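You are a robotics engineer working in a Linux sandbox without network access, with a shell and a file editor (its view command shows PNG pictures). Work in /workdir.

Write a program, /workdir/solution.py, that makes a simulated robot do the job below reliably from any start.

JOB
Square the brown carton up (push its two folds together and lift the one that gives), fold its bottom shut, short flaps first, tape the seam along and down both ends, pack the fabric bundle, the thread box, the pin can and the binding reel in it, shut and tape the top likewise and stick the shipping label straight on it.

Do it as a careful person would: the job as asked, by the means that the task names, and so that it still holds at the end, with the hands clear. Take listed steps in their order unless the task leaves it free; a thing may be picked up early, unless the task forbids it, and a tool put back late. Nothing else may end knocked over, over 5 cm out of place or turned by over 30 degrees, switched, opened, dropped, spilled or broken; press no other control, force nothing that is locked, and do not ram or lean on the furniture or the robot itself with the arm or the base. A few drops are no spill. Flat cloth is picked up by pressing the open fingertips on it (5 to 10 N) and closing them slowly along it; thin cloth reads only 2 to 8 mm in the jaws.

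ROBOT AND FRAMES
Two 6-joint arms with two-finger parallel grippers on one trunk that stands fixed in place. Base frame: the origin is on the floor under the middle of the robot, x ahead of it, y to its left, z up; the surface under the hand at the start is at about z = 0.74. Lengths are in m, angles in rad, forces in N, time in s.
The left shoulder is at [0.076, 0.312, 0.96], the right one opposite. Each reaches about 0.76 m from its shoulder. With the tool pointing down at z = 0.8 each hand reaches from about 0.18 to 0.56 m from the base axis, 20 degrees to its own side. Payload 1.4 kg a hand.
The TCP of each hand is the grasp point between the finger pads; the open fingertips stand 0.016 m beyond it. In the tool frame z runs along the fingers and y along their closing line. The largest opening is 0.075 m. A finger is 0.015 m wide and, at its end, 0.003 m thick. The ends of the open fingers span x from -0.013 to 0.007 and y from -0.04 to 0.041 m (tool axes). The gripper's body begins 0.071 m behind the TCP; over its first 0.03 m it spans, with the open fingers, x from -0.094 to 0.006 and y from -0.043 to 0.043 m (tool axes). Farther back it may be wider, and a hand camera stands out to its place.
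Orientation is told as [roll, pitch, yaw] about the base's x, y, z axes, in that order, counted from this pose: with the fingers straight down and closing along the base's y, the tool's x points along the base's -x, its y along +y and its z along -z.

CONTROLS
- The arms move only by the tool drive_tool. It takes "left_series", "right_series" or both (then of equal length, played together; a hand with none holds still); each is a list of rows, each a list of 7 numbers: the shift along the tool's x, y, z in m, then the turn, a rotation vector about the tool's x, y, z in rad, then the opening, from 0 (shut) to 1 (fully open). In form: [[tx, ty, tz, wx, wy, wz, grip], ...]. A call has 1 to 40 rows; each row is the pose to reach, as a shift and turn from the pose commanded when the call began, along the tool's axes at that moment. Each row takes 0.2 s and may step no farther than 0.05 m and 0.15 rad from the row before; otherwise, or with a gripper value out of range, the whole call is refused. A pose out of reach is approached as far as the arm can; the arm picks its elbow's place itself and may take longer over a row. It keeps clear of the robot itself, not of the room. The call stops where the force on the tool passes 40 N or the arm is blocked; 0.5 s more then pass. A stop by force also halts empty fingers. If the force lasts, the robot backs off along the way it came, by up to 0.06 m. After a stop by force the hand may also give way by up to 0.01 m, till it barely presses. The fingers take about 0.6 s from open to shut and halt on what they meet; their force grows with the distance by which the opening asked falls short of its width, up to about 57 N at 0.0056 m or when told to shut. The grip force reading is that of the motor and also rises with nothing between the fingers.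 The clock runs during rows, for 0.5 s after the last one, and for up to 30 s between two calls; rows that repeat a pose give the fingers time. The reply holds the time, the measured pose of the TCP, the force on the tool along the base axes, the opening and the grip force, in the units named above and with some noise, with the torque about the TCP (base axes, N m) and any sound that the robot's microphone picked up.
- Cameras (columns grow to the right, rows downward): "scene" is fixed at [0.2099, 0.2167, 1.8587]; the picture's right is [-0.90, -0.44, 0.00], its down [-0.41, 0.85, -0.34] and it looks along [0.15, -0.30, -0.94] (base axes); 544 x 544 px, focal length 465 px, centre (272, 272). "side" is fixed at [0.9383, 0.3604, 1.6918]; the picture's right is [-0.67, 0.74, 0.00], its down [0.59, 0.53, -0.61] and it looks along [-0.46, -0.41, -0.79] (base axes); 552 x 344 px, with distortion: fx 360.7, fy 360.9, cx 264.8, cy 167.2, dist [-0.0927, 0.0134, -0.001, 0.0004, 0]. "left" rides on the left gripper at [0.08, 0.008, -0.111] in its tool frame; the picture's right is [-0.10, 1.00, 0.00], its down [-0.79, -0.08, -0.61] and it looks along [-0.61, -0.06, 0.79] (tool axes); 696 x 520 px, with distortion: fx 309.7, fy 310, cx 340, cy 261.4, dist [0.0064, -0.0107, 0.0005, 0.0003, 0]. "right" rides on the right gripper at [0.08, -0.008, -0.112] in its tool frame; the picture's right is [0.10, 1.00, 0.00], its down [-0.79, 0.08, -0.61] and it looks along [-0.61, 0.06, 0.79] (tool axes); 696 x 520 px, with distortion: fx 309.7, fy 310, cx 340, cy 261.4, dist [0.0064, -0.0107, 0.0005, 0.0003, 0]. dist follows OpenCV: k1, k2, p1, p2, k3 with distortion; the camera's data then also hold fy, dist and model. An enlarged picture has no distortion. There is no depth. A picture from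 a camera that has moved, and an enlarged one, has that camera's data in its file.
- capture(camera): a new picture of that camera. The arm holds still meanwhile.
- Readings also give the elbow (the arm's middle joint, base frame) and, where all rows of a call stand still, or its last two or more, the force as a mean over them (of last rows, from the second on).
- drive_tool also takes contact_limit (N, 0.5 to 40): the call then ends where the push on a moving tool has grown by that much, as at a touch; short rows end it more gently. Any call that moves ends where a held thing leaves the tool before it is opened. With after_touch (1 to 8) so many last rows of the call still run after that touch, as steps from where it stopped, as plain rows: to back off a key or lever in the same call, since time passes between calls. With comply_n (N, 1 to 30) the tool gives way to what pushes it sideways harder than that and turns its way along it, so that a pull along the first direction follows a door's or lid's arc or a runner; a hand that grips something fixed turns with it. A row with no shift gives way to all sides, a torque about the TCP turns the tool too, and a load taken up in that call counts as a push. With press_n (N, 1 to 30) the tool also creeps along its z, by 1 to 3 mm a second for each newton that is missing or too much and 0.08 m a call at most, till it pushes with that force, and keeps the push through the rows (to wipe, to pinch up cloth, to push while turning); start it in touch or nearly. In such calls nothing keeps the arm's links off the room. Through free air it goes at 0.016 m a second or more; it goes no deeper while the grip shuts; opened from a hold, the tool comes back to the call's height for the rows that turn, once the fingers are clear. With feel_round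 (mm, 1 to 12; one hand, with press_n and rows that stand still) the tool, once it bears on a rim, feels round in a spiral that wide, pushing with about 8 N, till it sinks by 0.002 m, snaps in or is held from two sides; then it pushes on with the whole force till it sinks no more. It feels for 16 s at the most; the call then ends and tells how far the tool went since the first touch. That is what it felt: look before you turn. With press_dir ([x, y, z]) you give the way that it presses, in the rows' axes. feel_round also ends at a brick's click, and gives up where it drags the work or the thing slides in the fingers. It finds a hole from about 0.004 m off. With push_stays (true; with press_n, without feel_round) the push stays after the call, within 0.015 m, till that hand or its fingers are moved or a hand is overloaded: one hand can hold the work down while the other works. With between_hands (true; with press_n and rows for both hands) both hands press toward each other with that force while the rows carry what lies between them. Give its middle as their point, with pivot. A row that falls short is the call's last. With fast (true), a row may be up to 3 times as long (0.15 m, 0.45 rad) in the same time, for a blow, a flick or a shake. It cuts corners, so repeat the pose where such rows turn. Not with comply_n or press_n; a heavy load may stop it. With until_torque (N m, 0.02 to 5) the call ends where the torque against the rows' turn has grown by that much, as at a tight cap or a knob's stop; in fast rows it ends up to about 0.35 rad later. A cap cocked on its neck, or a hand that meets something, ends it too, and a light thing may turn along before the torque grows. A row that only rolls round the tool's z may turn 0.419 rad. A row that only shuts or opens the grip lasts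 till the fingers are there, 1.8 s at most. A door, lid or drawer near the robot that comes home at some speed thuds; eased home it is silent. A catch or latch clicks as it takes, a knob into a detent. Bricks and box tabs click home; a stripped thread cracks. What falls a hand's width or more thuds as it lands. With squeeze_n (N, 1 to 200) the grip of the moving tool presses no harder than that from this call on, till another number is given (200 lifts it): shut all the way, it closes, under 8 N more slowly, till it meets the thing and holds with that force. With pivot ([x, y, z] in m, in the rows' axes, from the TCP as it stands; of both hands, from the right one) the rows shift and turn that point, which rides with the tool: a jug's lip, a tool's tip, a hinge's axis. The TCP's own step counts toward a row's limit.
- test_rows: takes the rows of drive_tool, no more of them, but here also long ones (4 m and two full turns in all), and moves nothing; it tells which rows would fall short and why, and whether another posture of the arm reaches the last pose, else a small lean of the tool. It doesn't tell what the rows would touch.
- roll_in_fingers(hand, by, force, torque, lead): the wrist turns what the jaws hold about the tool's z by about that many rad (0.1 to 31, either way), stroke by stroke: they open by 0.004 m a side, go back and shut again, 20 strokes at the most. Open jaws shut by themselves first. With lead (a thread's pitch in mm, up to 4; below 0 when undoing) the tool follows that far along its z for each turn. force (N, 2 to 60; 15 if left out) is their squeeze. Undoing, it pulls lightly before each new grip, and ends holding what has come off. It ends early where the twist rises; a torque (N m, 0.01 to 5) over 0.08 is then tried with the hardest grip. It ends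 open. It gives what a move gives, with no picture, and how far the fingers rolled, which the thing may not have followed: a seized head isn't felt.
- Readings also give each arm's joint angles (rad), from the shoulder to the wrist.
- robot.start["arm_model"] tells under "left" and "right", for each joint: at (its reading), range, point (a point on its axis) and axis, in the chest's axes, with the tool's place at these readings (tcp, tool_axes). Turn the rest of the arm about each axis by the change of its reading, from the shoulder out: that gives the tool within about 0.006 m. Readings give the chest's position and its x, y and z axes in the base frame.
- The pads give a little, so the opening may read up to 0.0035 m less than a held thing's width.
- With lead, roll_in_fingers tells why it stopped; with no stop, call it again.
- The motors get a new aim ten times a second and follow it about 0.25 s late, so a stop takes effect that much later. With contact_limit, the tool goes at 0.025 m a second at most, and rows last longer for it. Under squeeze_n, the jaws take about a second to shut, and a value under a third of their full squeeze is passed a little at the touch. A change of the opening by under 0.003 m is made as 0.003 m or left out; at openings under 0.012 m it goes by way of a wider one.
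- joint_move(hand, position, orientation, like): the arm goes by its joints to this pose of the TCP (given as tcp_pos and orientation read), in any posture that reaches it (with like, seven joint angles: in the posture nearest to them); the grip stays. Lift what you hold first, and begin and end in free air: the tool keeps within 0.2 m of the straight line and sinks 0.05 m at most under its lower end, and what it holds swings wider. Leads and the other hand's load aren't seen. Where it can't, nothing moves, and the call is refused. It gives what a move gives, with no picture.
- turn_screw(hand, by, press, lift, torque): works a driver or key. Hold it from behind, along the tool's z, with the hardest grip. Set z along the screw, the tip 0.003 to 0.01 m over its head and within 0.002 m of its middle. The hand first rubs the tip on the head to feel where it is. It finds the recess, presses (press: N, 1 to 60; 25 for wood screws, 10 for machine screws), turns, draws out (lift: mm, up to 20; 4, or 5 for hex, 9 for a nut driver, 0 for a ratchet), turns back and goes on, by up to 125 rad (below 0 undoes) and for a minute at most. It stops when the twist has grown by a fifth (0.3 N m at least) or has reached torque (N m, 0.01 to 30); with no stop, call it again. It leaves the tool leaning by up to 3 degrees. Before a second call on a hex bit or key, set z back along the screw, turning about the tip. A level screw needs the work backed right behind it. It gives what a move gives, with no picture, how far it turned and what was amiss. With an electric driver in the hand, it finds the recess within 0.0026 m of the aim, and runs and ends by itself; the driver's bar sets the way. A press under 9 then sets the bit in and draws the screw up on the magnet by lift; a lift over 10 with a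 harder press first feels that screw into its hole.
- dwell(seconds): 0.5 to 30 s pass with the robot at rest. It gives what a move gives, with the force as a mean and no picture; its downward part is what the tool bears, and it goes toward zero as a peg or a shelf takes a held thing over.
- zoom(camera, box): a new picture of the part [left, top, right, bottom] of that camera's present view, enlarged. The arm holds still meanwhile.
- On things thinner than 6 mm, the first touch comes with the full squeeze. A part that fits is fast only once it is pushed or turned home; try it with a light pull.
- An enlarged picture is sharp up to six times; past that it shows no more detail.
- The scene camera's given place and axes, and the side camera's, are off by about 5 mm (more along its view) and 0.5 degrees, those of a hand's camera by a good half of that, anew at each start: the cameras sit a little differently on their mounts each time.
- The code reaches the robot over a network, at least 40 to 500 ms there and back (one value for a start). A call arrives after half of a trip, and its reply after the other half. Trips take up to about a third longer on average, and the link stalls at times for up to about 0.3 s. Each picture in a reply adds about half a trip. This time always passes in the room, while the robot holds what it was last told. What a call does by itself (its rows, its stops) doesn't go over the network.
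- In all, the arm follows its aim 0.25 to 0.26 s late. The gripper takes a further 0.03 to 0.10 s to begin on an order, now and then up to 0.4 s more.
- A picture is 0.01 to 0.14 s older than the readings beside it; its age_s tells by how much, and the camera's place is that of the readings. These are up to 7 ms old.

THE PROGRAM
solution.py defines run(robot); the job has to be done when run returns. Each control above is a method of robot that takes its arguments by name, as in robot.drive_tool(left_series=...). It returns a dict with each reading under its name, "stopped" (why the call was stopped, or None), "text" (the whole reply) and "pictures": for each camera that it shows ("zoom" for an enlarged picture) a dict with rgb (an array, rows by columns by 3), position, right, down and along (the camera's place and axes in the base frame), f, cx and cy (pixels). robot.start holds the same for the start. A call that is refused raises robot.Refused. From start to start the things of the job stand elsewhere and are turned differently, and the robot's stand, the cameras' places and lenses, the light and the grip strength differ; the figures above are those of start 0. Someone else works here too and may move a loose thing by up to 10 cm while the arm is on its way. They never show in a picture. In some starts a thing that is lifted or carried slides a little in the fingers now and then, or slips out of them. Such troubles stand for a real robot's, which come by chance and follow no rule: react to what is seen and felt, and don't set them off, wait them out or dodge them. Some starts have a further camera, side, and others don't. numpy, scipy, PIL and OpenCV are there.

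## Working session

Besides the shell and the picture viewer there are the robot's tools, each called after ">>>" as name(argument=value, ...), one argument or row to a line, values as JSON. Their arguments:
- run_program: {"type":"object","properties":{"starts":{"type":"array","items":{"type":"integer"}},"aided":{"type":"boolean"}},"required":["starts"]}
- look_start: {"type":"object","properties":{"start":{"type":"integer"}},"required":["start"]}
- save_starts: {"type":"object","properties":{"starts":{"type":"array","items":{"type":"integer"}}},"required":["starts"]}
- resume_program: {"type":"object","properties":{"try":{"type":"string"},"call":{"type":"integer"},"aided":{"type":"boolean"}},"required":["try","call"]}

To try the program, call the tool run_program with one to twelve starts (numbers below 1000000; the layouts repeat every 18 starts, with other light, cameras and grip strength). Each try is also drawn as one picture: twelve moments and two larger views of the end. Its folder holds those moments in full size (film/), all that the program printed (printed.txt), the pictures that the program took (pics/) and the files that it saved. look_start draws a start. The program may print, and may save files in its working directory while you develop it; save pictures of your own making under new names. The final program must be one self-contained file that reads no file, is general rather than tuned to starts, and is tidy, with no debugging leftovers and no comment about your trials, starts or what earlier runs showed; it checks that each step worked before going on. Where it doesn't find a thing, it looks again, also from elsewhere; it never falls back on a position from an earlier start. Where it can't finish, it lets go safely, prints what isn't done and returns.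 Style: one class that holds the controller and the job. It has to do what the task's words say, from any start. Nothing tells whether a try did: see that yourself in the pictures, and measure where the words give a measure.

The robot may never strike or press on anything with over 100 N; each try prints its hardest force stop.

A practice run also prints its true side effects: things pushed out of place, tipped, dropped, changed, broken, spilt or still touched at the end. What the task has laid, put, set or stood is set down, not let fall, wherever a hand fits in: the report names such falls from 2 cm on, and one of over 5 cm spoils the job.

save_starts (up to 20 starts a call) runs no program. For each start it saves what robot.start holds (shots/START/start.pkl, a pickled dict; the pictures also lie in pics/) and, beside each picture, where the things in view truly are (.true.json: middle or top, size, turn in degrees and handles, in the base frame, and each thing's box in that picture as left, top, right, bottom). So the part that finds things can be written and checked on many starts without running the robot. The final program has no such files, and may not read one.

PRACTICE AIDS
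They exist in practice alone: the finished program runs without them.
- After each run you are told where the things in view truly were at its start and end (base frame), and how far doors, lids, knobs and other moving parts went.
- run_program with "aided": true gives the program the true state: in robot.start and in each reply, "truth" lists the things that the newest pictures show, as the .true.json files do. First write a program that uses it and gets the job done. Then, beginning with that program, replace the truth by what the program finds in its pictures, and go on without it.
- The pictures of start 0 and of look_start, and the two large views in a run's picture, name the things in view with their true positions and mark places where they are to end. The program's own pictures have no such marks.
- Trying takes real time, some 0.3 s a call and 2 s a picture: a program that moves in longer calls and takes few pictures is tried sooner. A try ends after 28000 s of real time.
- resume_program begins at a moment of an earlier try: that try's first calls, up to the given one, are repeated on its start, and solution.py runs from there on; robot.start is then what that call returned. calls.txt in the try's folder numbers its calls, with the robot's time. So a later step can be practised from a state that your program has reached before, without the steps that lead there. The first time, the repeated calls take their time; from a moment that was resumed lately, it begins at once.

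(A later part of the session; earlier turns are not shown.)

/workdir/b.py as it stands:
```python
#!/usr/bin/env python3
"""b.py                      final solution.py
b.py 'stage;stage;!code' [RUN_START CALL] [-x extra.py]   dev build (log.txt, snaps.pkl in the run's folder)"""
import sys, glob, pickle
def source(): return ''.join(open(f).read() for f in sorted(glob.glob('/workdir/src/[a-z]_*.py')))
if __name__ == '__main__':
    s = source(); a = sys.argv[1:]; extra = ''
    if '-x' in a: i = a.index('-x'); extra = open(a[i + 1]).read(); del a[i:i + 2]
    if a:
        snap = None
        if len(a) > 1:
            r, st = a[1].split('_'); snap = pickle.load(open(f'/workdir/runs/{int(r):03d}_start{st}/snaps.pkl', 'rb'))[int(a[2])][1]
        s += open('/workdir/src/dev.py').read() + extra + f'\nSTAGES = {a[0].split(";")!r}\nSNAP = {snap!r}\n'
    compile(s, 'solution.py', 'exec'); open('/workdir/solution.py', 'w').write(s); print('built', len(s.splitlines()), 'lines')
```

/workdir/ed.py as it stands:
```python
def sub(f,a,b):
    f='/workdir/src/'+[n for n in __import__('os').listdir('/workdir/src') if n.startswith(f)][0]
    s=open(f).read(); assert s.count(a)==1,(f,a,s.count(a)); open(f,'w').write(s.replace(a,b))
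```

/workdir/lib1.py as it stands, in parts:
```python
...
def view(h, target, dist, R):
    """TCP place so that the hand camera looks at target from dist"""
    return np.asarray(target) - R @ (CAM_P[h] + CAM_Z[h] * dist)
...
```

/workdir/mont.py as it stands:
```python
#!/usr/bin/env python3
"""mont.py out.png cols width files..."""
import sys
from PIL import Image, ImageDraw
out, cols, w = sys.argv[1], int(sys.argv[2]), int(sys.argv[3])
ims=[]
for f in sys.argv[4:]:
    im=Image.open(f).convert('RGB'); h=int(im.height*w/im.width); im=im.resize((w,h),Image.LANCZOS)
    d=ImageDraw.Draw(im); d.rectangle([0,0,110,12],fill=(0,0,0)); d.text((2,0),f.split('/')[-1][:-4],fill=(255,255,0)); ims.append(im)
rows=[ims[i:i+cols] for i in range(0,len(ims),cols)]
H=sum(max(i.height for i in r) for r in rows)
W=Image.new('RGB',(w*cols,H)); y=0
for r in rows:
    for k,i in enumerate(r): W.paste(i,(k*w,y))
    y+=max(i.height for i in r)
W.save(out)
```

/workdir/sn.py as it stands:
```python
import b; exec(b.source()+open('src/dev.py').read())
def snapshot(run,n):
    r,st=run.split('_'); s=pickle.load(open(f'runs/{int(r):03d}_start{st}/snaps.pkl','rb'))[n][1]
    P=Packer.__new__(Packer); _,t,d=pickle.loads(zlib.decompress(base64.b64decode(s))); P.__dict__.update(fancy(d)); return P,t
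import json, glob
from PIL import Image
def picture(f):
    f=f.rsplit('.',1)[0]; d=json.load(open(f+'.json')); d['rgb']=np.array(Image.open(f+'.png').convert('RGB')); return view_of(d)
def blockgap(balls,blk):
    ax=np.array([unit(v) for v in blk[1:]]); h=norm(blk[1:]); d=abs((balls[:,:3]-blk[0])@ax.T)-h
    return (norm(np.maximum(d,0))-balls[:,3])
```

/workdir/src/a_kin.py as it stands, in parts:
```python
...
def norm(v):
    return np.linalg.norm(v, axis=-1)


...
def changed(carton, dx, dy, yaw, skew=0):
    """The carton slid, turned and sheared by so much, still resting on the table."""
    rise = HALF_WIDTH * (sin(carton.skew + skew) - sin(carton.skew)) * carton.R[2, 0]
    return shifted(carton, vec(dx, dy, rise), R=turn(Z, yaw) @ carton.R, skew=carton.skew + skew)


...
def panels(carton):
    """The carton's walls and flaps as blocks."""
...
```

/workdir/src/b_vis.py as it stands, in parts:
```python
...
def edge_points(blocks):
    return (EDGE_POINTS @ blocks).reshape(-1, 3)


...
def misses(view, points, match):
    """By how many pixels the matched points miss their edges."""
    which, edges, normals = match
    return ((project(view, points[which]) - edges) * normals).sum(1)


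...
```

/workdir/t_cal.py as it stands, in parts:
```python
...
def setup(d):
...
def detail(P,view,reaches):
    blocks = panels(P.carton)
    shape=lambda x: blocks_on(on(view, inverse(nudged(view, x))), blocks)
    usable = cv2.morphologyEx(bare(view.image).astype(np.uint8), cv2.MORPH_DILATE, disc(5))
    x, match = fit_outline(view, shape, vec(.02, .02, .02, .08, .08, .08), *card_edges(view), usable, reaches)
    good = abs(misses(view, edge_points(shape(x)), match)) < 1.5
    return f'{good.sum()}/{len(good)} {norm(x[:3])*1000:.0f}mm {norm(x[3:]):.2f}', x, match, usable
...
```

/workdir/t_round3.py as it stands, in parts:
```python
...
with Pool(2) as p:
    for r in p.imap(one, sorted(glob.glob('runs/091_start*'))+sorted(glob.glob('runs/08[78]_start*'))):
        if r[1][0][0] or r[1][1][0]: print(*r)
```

```bash
cd /workdir; export OMP_NUM_THREADS=1; cat > t_cal2.py <<'E'
from t_cal import *
from multiprocessing import Pool
def one(d):
    try: P,fit,zs,hands=setup(d)
    except Exception as e: return d[-3:],'-'
    if fit<.5: return d[-3:],'-'
    v=picture(zs[1]); s,x,match,us=detail(P,v,(6,3,3))
    r=least_squares(lambda y: misses(v,edge_points(panels(changed(P.carton,*y))),match),np.zeros(3),x_scale=[.01,.01,1]).fun
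    dist=norm(v.p-P.carton.p)
    return d[-3:],s,'%.2f'%(norm(x[:3])/dist),'rms%.1fmm'%(r.std()*dist/v.focal[0]*1000)
with Pool(2) as p: print(' | '.join(' '.join(r) for r in p.imap(one, sorted(glob.glob('runs/08[78]_start*')+glob.glob('runs/093_start*')))))
E
python3 t_cal2.py; python3 mont.py v/m.png 2 500 runs/093_start206/pics/053_zoom.png runs/093_start207/pics/057_zoom.png; cat runs/093_start207/pics/057_zoom.json runs/093_start207/pics/000_scene.json | tr -d ' \n'
```

```text
100 - | 101 197/202 18mm 0.02 0.02 rms0.7mm | 102 219/220 27mm 0.02 0.02 rms0.7mm | 103 202/206 24mm 0.01 0.02 rms1.0mm | 104 190/196 12mm 0.01 0.01 rms0.5mm | 105 258/262 12mm 0.01 0.01 rms0.5mm | 106 243/244 9mm 0.01 0.01 rms0.5mm | 107 214/215 9mm 0.01 0.01 rms0.4mm | 108 278/283 7mm 0.01 0.01 rms0.5mm | 109 243/250 19mm 0.01 0.02 rms0.9mm | 110 168/175 43mm 0.03 0.04 rms0.8mm | 111 71/72 24mm 0.02 0.02 rms0.5mm | 112 196/204 17mm 0.01 0.02 rms1.3mm | 113 248/253 19mm 0.02 0.02 rms0.6mm | 114 268/276 24mm 0.02 0.02 rms0.5mm | 115 - | 116 267/271 34mm 0.03 0.03 rms0.5mm | 117 248/250 14mm 0.00 0.01 rms0.8mm | 119 208/221 15mm 0.01 0.01 rms0.7mm | 123 232/233 25mm 0.02 0.02 rms0.6mm | 126 275/276 12mm 0.01 0.01 rms0.5mm | 200 237/245 31mm 0.03 0.03 rms0.6mm | 201 - | 202 210/215 12mm 0.01 0.01 rms0.6mm | 203 204/207 7mm 0.00 0.01 rms0.5mm | 204 254/256 25mm 0.02 0.02 rms0.5mm | 205 - | 206 275/278 55mm 0.05 0.05 rms0.7mm | 207 267/281 96mm 0.06 0.07 rms0.9mm | 208 - | 209 215/216 18mm 0.02 0.02 rms0.5mm | 210 251/252 17mm 0.01 0.01 rms0.5mm | 211 173/176 14mm 0.01 0.01 rms0.6mm
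{"position":[0.5386,-0.0134,2.2152],"right":[0.0442,0.999,0.0],"down":[0.9952,-0.044,-0.0871],"along":[-0.087,0.0038,-0.9962],"f":1601.9,"cx":270.9,"cy":230.1,"age_s":0.045}{"position":[0.5386,-0.0134,2.2152],"right":[0.0442,0.999,0.0],"down":[0.9952,-0.044,-0.0871],"along":[-0.087,0.0038,-0.9962],"f":745.0,"cx":272.0,"cy":272.0,"age_s":0.048}
```

View /workdir/v/m.png

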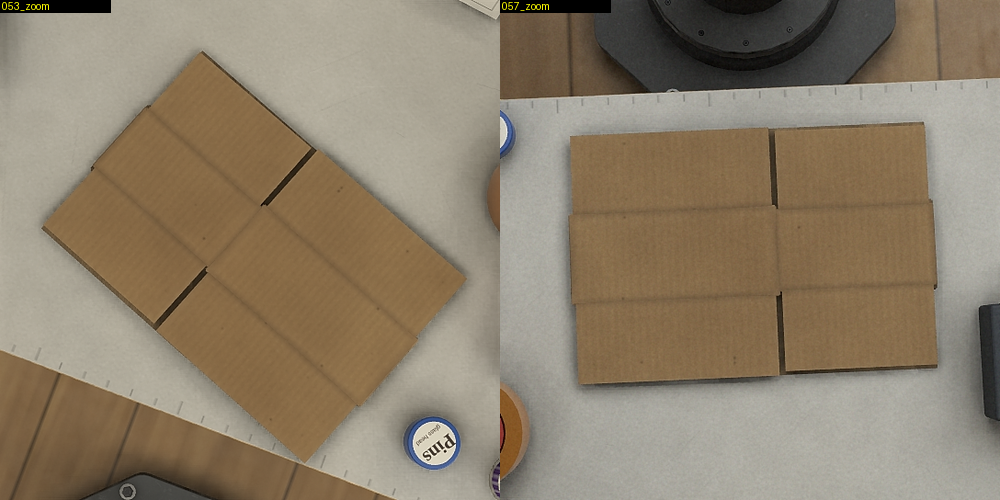

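```bash
cd /workdir && grep -n "sound" src/d_ctl.py && sed -n "$(grep -n 'def sighting' src/d_ctl.py | cut -d: -f1),+45p" src/d_ctl.py && cat t_cal.py | head -60
```

```text
22:        self.sounds = ''
31:        """Uses one of the robot's controls, and keeps the readings and sounds that come back."""
34:        self.sounds += ''.join(line for line in reply.get('text', '').splitlines() if 'heard' in line)
410:        sound = good.sum() > max(40, .7 * len(good)) and norm(x[:3]) < .05 and norm(x[3:]) < .2
411:        return [part[good] for part in match] if sound else None
    def sighting(self, view, reaches):
        """The flat carton's outline in a view whose pose is only roughly known, or None."""
        def shape(x):
            return blocks_on(on(view, inverse(nudged(view, x))), blocks)

        blocks = panels(self.carton)
        usable = cv2.morphologyEx(bare(view.image).astype(np.uint8), cv2.MORPH_DILATE, disc(5))
        x, match = fit_outline(view, shape, vec(.02, .02, .02, .08, .08, .08), *card_edges(view), usable, reaches)
        good = abs(misses(view, edge_points(shape(x)), match)) < 1.5
        sound = good.sum() > max(40, .7 * len(good)) and norm(x[:3]) < .05 and norm(x[3:]) < .2
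        return [part[good] for part in match] if sound else None

    def calibrate(self):
        """Finds the joints' offsets and the cameras' errors from views of the flat carton."""
        sights = []
        for hand in SIDE:
            for way in self.viewpoints(hand, self.carton.p, 8):
                self.travel(**{hand: way})
                sights.append((hand, self.read_joints(hand), self.hand_view(hand)))
            self.park()
        before = self.carton
        require(norm(self.find_carton(before).p - before.p) < .003, 'the carton has moved')
        sights = [(*sight, self.sighting(sight[2], (36, 24, 14, 7, 3, 3))) for sight in sights]
        sights = [sight for sight in sights if sight[3]]
        scene = self.close_up(self.carton.p, .25)
        scene_match = self.sighting(scene, (6, 3, 3))
        require(scene_match and all(sum(s[0] == hand for s in sights) > 3 for hand in SIDE),
                'the cameras do not show the flat carton well')
        lens = vec(.002, .002, .004, .005, .005, .005)
        arm = np.r_[np.radians([.7, 1, 1.2, 2, 1.7, 3]), [.005] * 3, [.004] * 3, lens]
        spread = np.r_[.1, .1, 20, lens * 2, arm, arm]
        own = {hand: [view._replace(**self.mount[hand]._asdict()) for h, _, view, _ in sights if h == hand]
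               for hand in SIDE}
        tips = {hand: fingertips(views, project(views[0], OPEN_TIPS)) for hand, views in own.items()}

        def errors(x):
            arms = dict(zip(SIDE, np.split(x[9:], 2)))
            points = edge_points(panels(changed(self.carton, *x[:3])))
            pixels = [misses(nudged(scene, x[3:9]), points, scene_match) / 3]
            cameras = {hand: nudged(own[hand][0], arms[hand][12:]) for hand in SIDE}
            pixels += [misses(on(truly(hand, q, arms[hand]), cameras[hand]), points, match) / 3
                       for hand, q, _, match in sights]
            pixels += [(project(cameras[hand], OPEN_TIPS) - tips[hand]).ravel() for hand in SIDE]
            return np.r_[np.concatenate(pixels), x / spread]

        x = least_squares(errors, np.zeros(len(spread)), x_scale=spread, max_nfev=20).x
from sn import *
import sys
def setup(d):
    fs=sorted(glob.glob(d+'/pics/*.png')); P=Packer.__new__(Packer)
    z=[f for f in fs if 'zoom' in f]; hands=[f for f in fs if ('left' in f or 'right' in f) and '000_' not in f][:16]
    whole=picture(d+'/pics/000_scene.png'); P.edge=table_edge(plan_of(whole,*WORKTOP,TABLE))
    zs=[f for f in z if f>hands[-1]][:3]; v=picture(zs[0])
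    px=np.dstack(np.indices(v.image.shape[:2])[::-1]).astype(float); us=(P.over_table(ground(v,px,TABLE))>.008).astype(np.uint8)
    c=ground(v,vec(*v.image.shape[1::-1])/2,TABLE)
    P.carton,fit=fit_carton(v,[on_its_side(c[0],c[1],y,2) for y in range(-60,61,5)],us,.2)
    return P,fit,zs,hands
def detail(P,view,reaches):
    blocks = panels(P.carton)
    shape=lambda x: blocks_on(on(view, inverse(nudged(view, x))), blocks)
    usable = cv2.morphologyEx(bare(view.image).astype(np.uint8), cv2.MORPH_DILATE, disc(5))
    x, match = fit_outline(view, shape, vec(.02, .02, .02, .08, .08, .08), *card_edges(view), usable, reaches)
    good = abs(misses(view, edge_points(shape(x)), match)) < 1.5
    return f'{good.sum()}/{len(good)} {norm(x[:3])*1000:.0f}mm {norm(x[3:]):.2f}', x, match, usable
if __name__=='__main__':
  for s in sys.argv[1:]:
    d=glob.glob(f'runs/0*_start{s}')[-1]; P,fit,zs,hands=setup(d); print(s,mm(P.carton.p),round(heading(P.carton)),round(fit,2))
    print([(f[-12:-4],detail(P,picture(f),(6,3,3))[0]) for f in zs[:2]])
    print([(f.split('/')[-1][:5],detail(P,picture(f),(36,24,14,7,3,3))[0]) for f in hands])
```

```bash
cd /workdir && wc -l solution.py && cmp solution.py final_093.py && echo same
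```

```text
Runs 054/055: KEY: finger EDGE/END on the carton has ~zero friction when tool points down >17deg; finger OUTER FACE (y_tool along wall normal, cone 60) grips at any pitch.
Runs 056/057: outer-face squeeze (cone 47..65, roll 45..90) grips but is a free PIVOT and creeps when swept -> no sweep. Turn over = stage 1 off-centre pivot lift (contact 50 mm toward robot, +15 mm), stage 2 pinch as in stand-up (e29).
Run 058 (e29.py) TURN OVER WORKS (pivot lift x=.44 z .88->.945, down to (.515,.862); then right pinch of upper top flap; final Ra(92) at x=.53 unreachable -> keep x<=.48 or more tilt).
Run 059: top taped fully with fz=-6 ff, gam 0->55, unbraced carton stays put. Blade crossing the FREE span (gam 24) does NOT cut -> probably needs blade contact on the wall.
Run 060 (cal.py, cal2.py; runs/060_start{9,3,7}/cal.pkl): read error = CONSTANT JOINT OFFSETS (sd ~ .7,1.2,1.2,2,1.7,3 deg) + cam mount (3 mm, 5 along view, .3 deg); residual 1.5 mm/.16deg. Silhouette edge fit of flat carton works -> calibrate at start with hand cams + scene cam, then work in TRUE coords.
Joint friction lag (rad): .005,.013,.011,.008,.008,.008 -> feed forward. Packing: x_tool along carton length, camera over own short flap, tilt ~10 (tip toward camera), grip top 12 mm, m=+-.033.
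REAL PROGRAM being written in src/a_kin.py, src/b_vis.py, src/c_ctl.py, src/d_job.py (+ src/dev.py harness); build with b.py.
CTX6: b.py 'stage;stage;!code' [RUN_START CALL] [-x extra.py] = dev build (src/dev.py writes log.txt + snaps.pkl into the run folder; snapshots at each stage start, keyed by call no.); b.py alone = final. dr.py 'stages' [starts] [-v] = dry run (Q=-q quiet; cache /tmp/mapN.pkl).
1974 solution.py
same
```

```bash
cd /workdir && export OMP_NUM_THREADS=1 && python3 - <<'E'
from ed import sub
sub('d',"""        sound = good.sum() > max(40, .7 * len(good)) and norm(x[:3]) < .05 and norm(x[3:]) < .2
""","""        likely = norm(x[:3]) < max(.05, .15 * norm(view.p - self.carton.p)) and norm(x[3:]) < .26
        sound = likely and good.sum() > max(40, .7 * len(good))
""")
E
python3 b.py && python3 lint.py | grep -v "no doc"; python3 t_cal.py 206 207 200; sed -n "$(grep -n 'x = least_squares(errors, np.zeros(len(spread))' src/d_ctl.py | cut -d: -f1),+25p" src/d_ctl.py; grep -n "def fit_outline" -A32 src/b_vis.py; grep -n "def nudged" -A8 src/*.py
```

```text
built 1975 lines
206 [517 56 746] -21 0.85
[('052_zoom', '276/280 55mm 0.05'), ('053_zoom', '275/278 55mm 0.05')]
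[('012_l', '137/138 12mm 0.03'), ('014_l', '139/143 11mm 0.03'), ('016_l', '176/176 14mm 0.04'), ('019_l', '127/127 8mm 0.03'), ('021_l', '147/148 11mm 0.02'), ('024_l', '129/130 14mm 0.01'), ('026_l', '129/130 13mm 0.04'), ('028_l', '112/113 13mm 0.04'), ('033_r', '147/148 10mm 0.12'), ('035_r', '204/205 12mm 0.11'), ('037_r', '186/187 16mm 0.16'), ('040_r', '169/169 22mm 0.13'), ('042_r', '129/130 24mm 0.12'), ('045_r', '145/147 12mm 0.07'), ('047_r', '134/134 23mm 0.13'), ('049_r', '147/151 26mm 0.13')]
207 [451 -6 746] 0 0.85
[('055_zoom', '288/297 104mm 0.07'), ('057_zoom', '267/281 96mm 0.06')]
[('013_l', '147/147 3mm 0.07'), ('015_l', '177/179 5mm 0.07'), ('018_l', '164/164 7mm 0.08'), ('020_l', '182/185 6mm 0.07'), ('023_l', '170/171 7mm 0.08'), ('026_l', '187/187 10mm 0.07'), ('028_l', '133/134 9mm 0.07'), ('031_l', '117/117 13mm 0.08'), ('035_r', '140/146 8mm 0.06'), ('037_r', '187/188 9mm 0.05'), ('040_r', '159/161 7mm 0.07'), ('042_r', '183/184 8mm 0.06'), ('045_r', '165/165 4mm 0.04'), ('048_r', '200/204 2mm 0.04'), ('050_r', '130/132 3mm 0.06'), ('053_r', '109/109 6mm 0.06')]
200 [502 5 746] 15 0.83
[('052_zoom', '225/229 24mm 0.02'), ('053_zoom', '237/245 31mm 0.03')]
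[('012_l', '107/107 4mm 0.06'), ('014_l', '138/140 11mm 0.06'), ('016_l', '116/116 10mm 0.09'), ('019_l', '99/101 8mm 0.08'), ('021_l', '151/153 7mm 0.07'), ('024_l', '142/142 8mm 0.04'), ('026_l', '105/105 11mm 0.07'), ('028_l', '107/108 13mm 0.07'), ('033_r', '112/112 17mm 0.04'), ('035_r', '132/132 15mm 0.04'), ('037_r', '104/106 17mm 0.03'), ('040_r', '105/107 19mm 0.04'), ('042_r', '113/118 16mm 0.04'), ('045_r', '151/152 16mm 0.04'), ('047_r', '110/110 11mm 0.03'), ('049_r', '86/86 14mm 0.03')]
        x = least_squares(errors, np.zeros(len(spread)), x_scale=spread, max_nfev=20).x
        self.scene_error = x[3:9]
        for hand, error in zip(SIDE, np.split(x[9:], 2)):
            self.arm_error[hand], self.mount[hand] = error[:12], nudged(self.mount[hand], error[12:])
253:def fit_outline(view, shape, spread, inside, shade, usable, reaches):
254-    """The parameters for which the blocks `shape(parameters)` have the outline seen, and their match."""
255-    x = np.zeros(len(spread))
256-    for reach in reaches:
257-        match = match_outline(view, shape(x), inside, shade, usable, reach)
258-        x = least_squares(lambda x: np.r_[misses(view, edge_points(shape(x)), match), x / spread * reach / 5],
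259-                          x, loss='soft_l1', f_scale=max(reach / 8, .5), x_scale=spread, max_nfev=12).x
260-    return x, match
261-
262-
263-def fit_label(view, guess, droop=ZERO, height_spread=1e-5):
264-    """The label's pose, parallel to the guess and against a darker ground, or None."""
265-    def placed(x):
266-        return on(guess, lying(*x))
267-
268-    def shape(x):
269-        return blocks_on(placed(x), label_blocks(droop))
270-
271-    blue = cv2.GaussianBlur(view.image[..., 2], (0, 0), .7)
272-    size = round(.007 * view.focal[0] / norm(view.p - guess.p)) | 1
273-    paper = np.clip(cv2.morphologyEx(blue, cv2.MORPH_CLOSE, disc(size)) * 2.5 - 1.5, 0, 1)
274-    x, match = fit_outline(view, shape, vec(.02, .02, 15, height_spread), paper, blue, np.ones_like(blue),
275-                           (size * 2, size * 2, size, 3, 2))
276-    good = abs(misses(view, edge_points(shape(x)), match)) < max(1.5, size / 4)
277-    return placed(x) if good.sum() > 45 else None
278-
279-
280-def best_shift(view, blocks, evidence, far):
281-    """The level shift, up to `far`, that lays the blocks on the most evidence, and how much that is."""
282-    middle = blocks[:, 0].mean(0)
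283-    mask = silhouette(view, blocks, 2)
284-    left, top, width, height = cv2.boundingRect(mask)
285-    if width == 0:
src/a_kin.py:95:def nudged(pose, error):
src/a_kin.py-96-    """The pose after a shift and a rotation vector, both along its own axes."""
src/a_kin.py-97-    return shifted(pose, pose.R @ error[:3], R=pose.R @ rotation(error[3:6]))
src/a_kin.py-98-
src/a_kin.py-99-
src/a_kin.py-100-def between(a, b, share):
src/a_kin.py-101-    return Pose(a.p + (b.p - a.p) * share, rotation(rotation_vector(b.R @ a.R.T) * share) @ a.R)
src/a_kin.py-102-
src/a_kin.py-103-
```

```bash
cd /workdir && export OMP_NUM_THREADS=1 && Q=-q timeout 550 python3 dr.py '!job(self,"make_room")' 8 2>&1 | tail -12; python3 b.py && cp solution.py final_094.py && python3 -c "import solution" && diff final_093.py final_094.py
```

```text
8: 1035s end_tape/roll arms 0.018
built 1975 lines
1337c1337,1338
<         sound = good.sum() > max(40, .7 * len(good)) and norm(x[:3]) < .05 and norm(x[3:]) < .2
---
>         likely = norm(x[:3]) < max(.05, .15 * norm(view.p - self.carton.p)) and norm(x[3:]) < .26
>         sound = likely and good.sum() > max(40, .7 * len(good))
```

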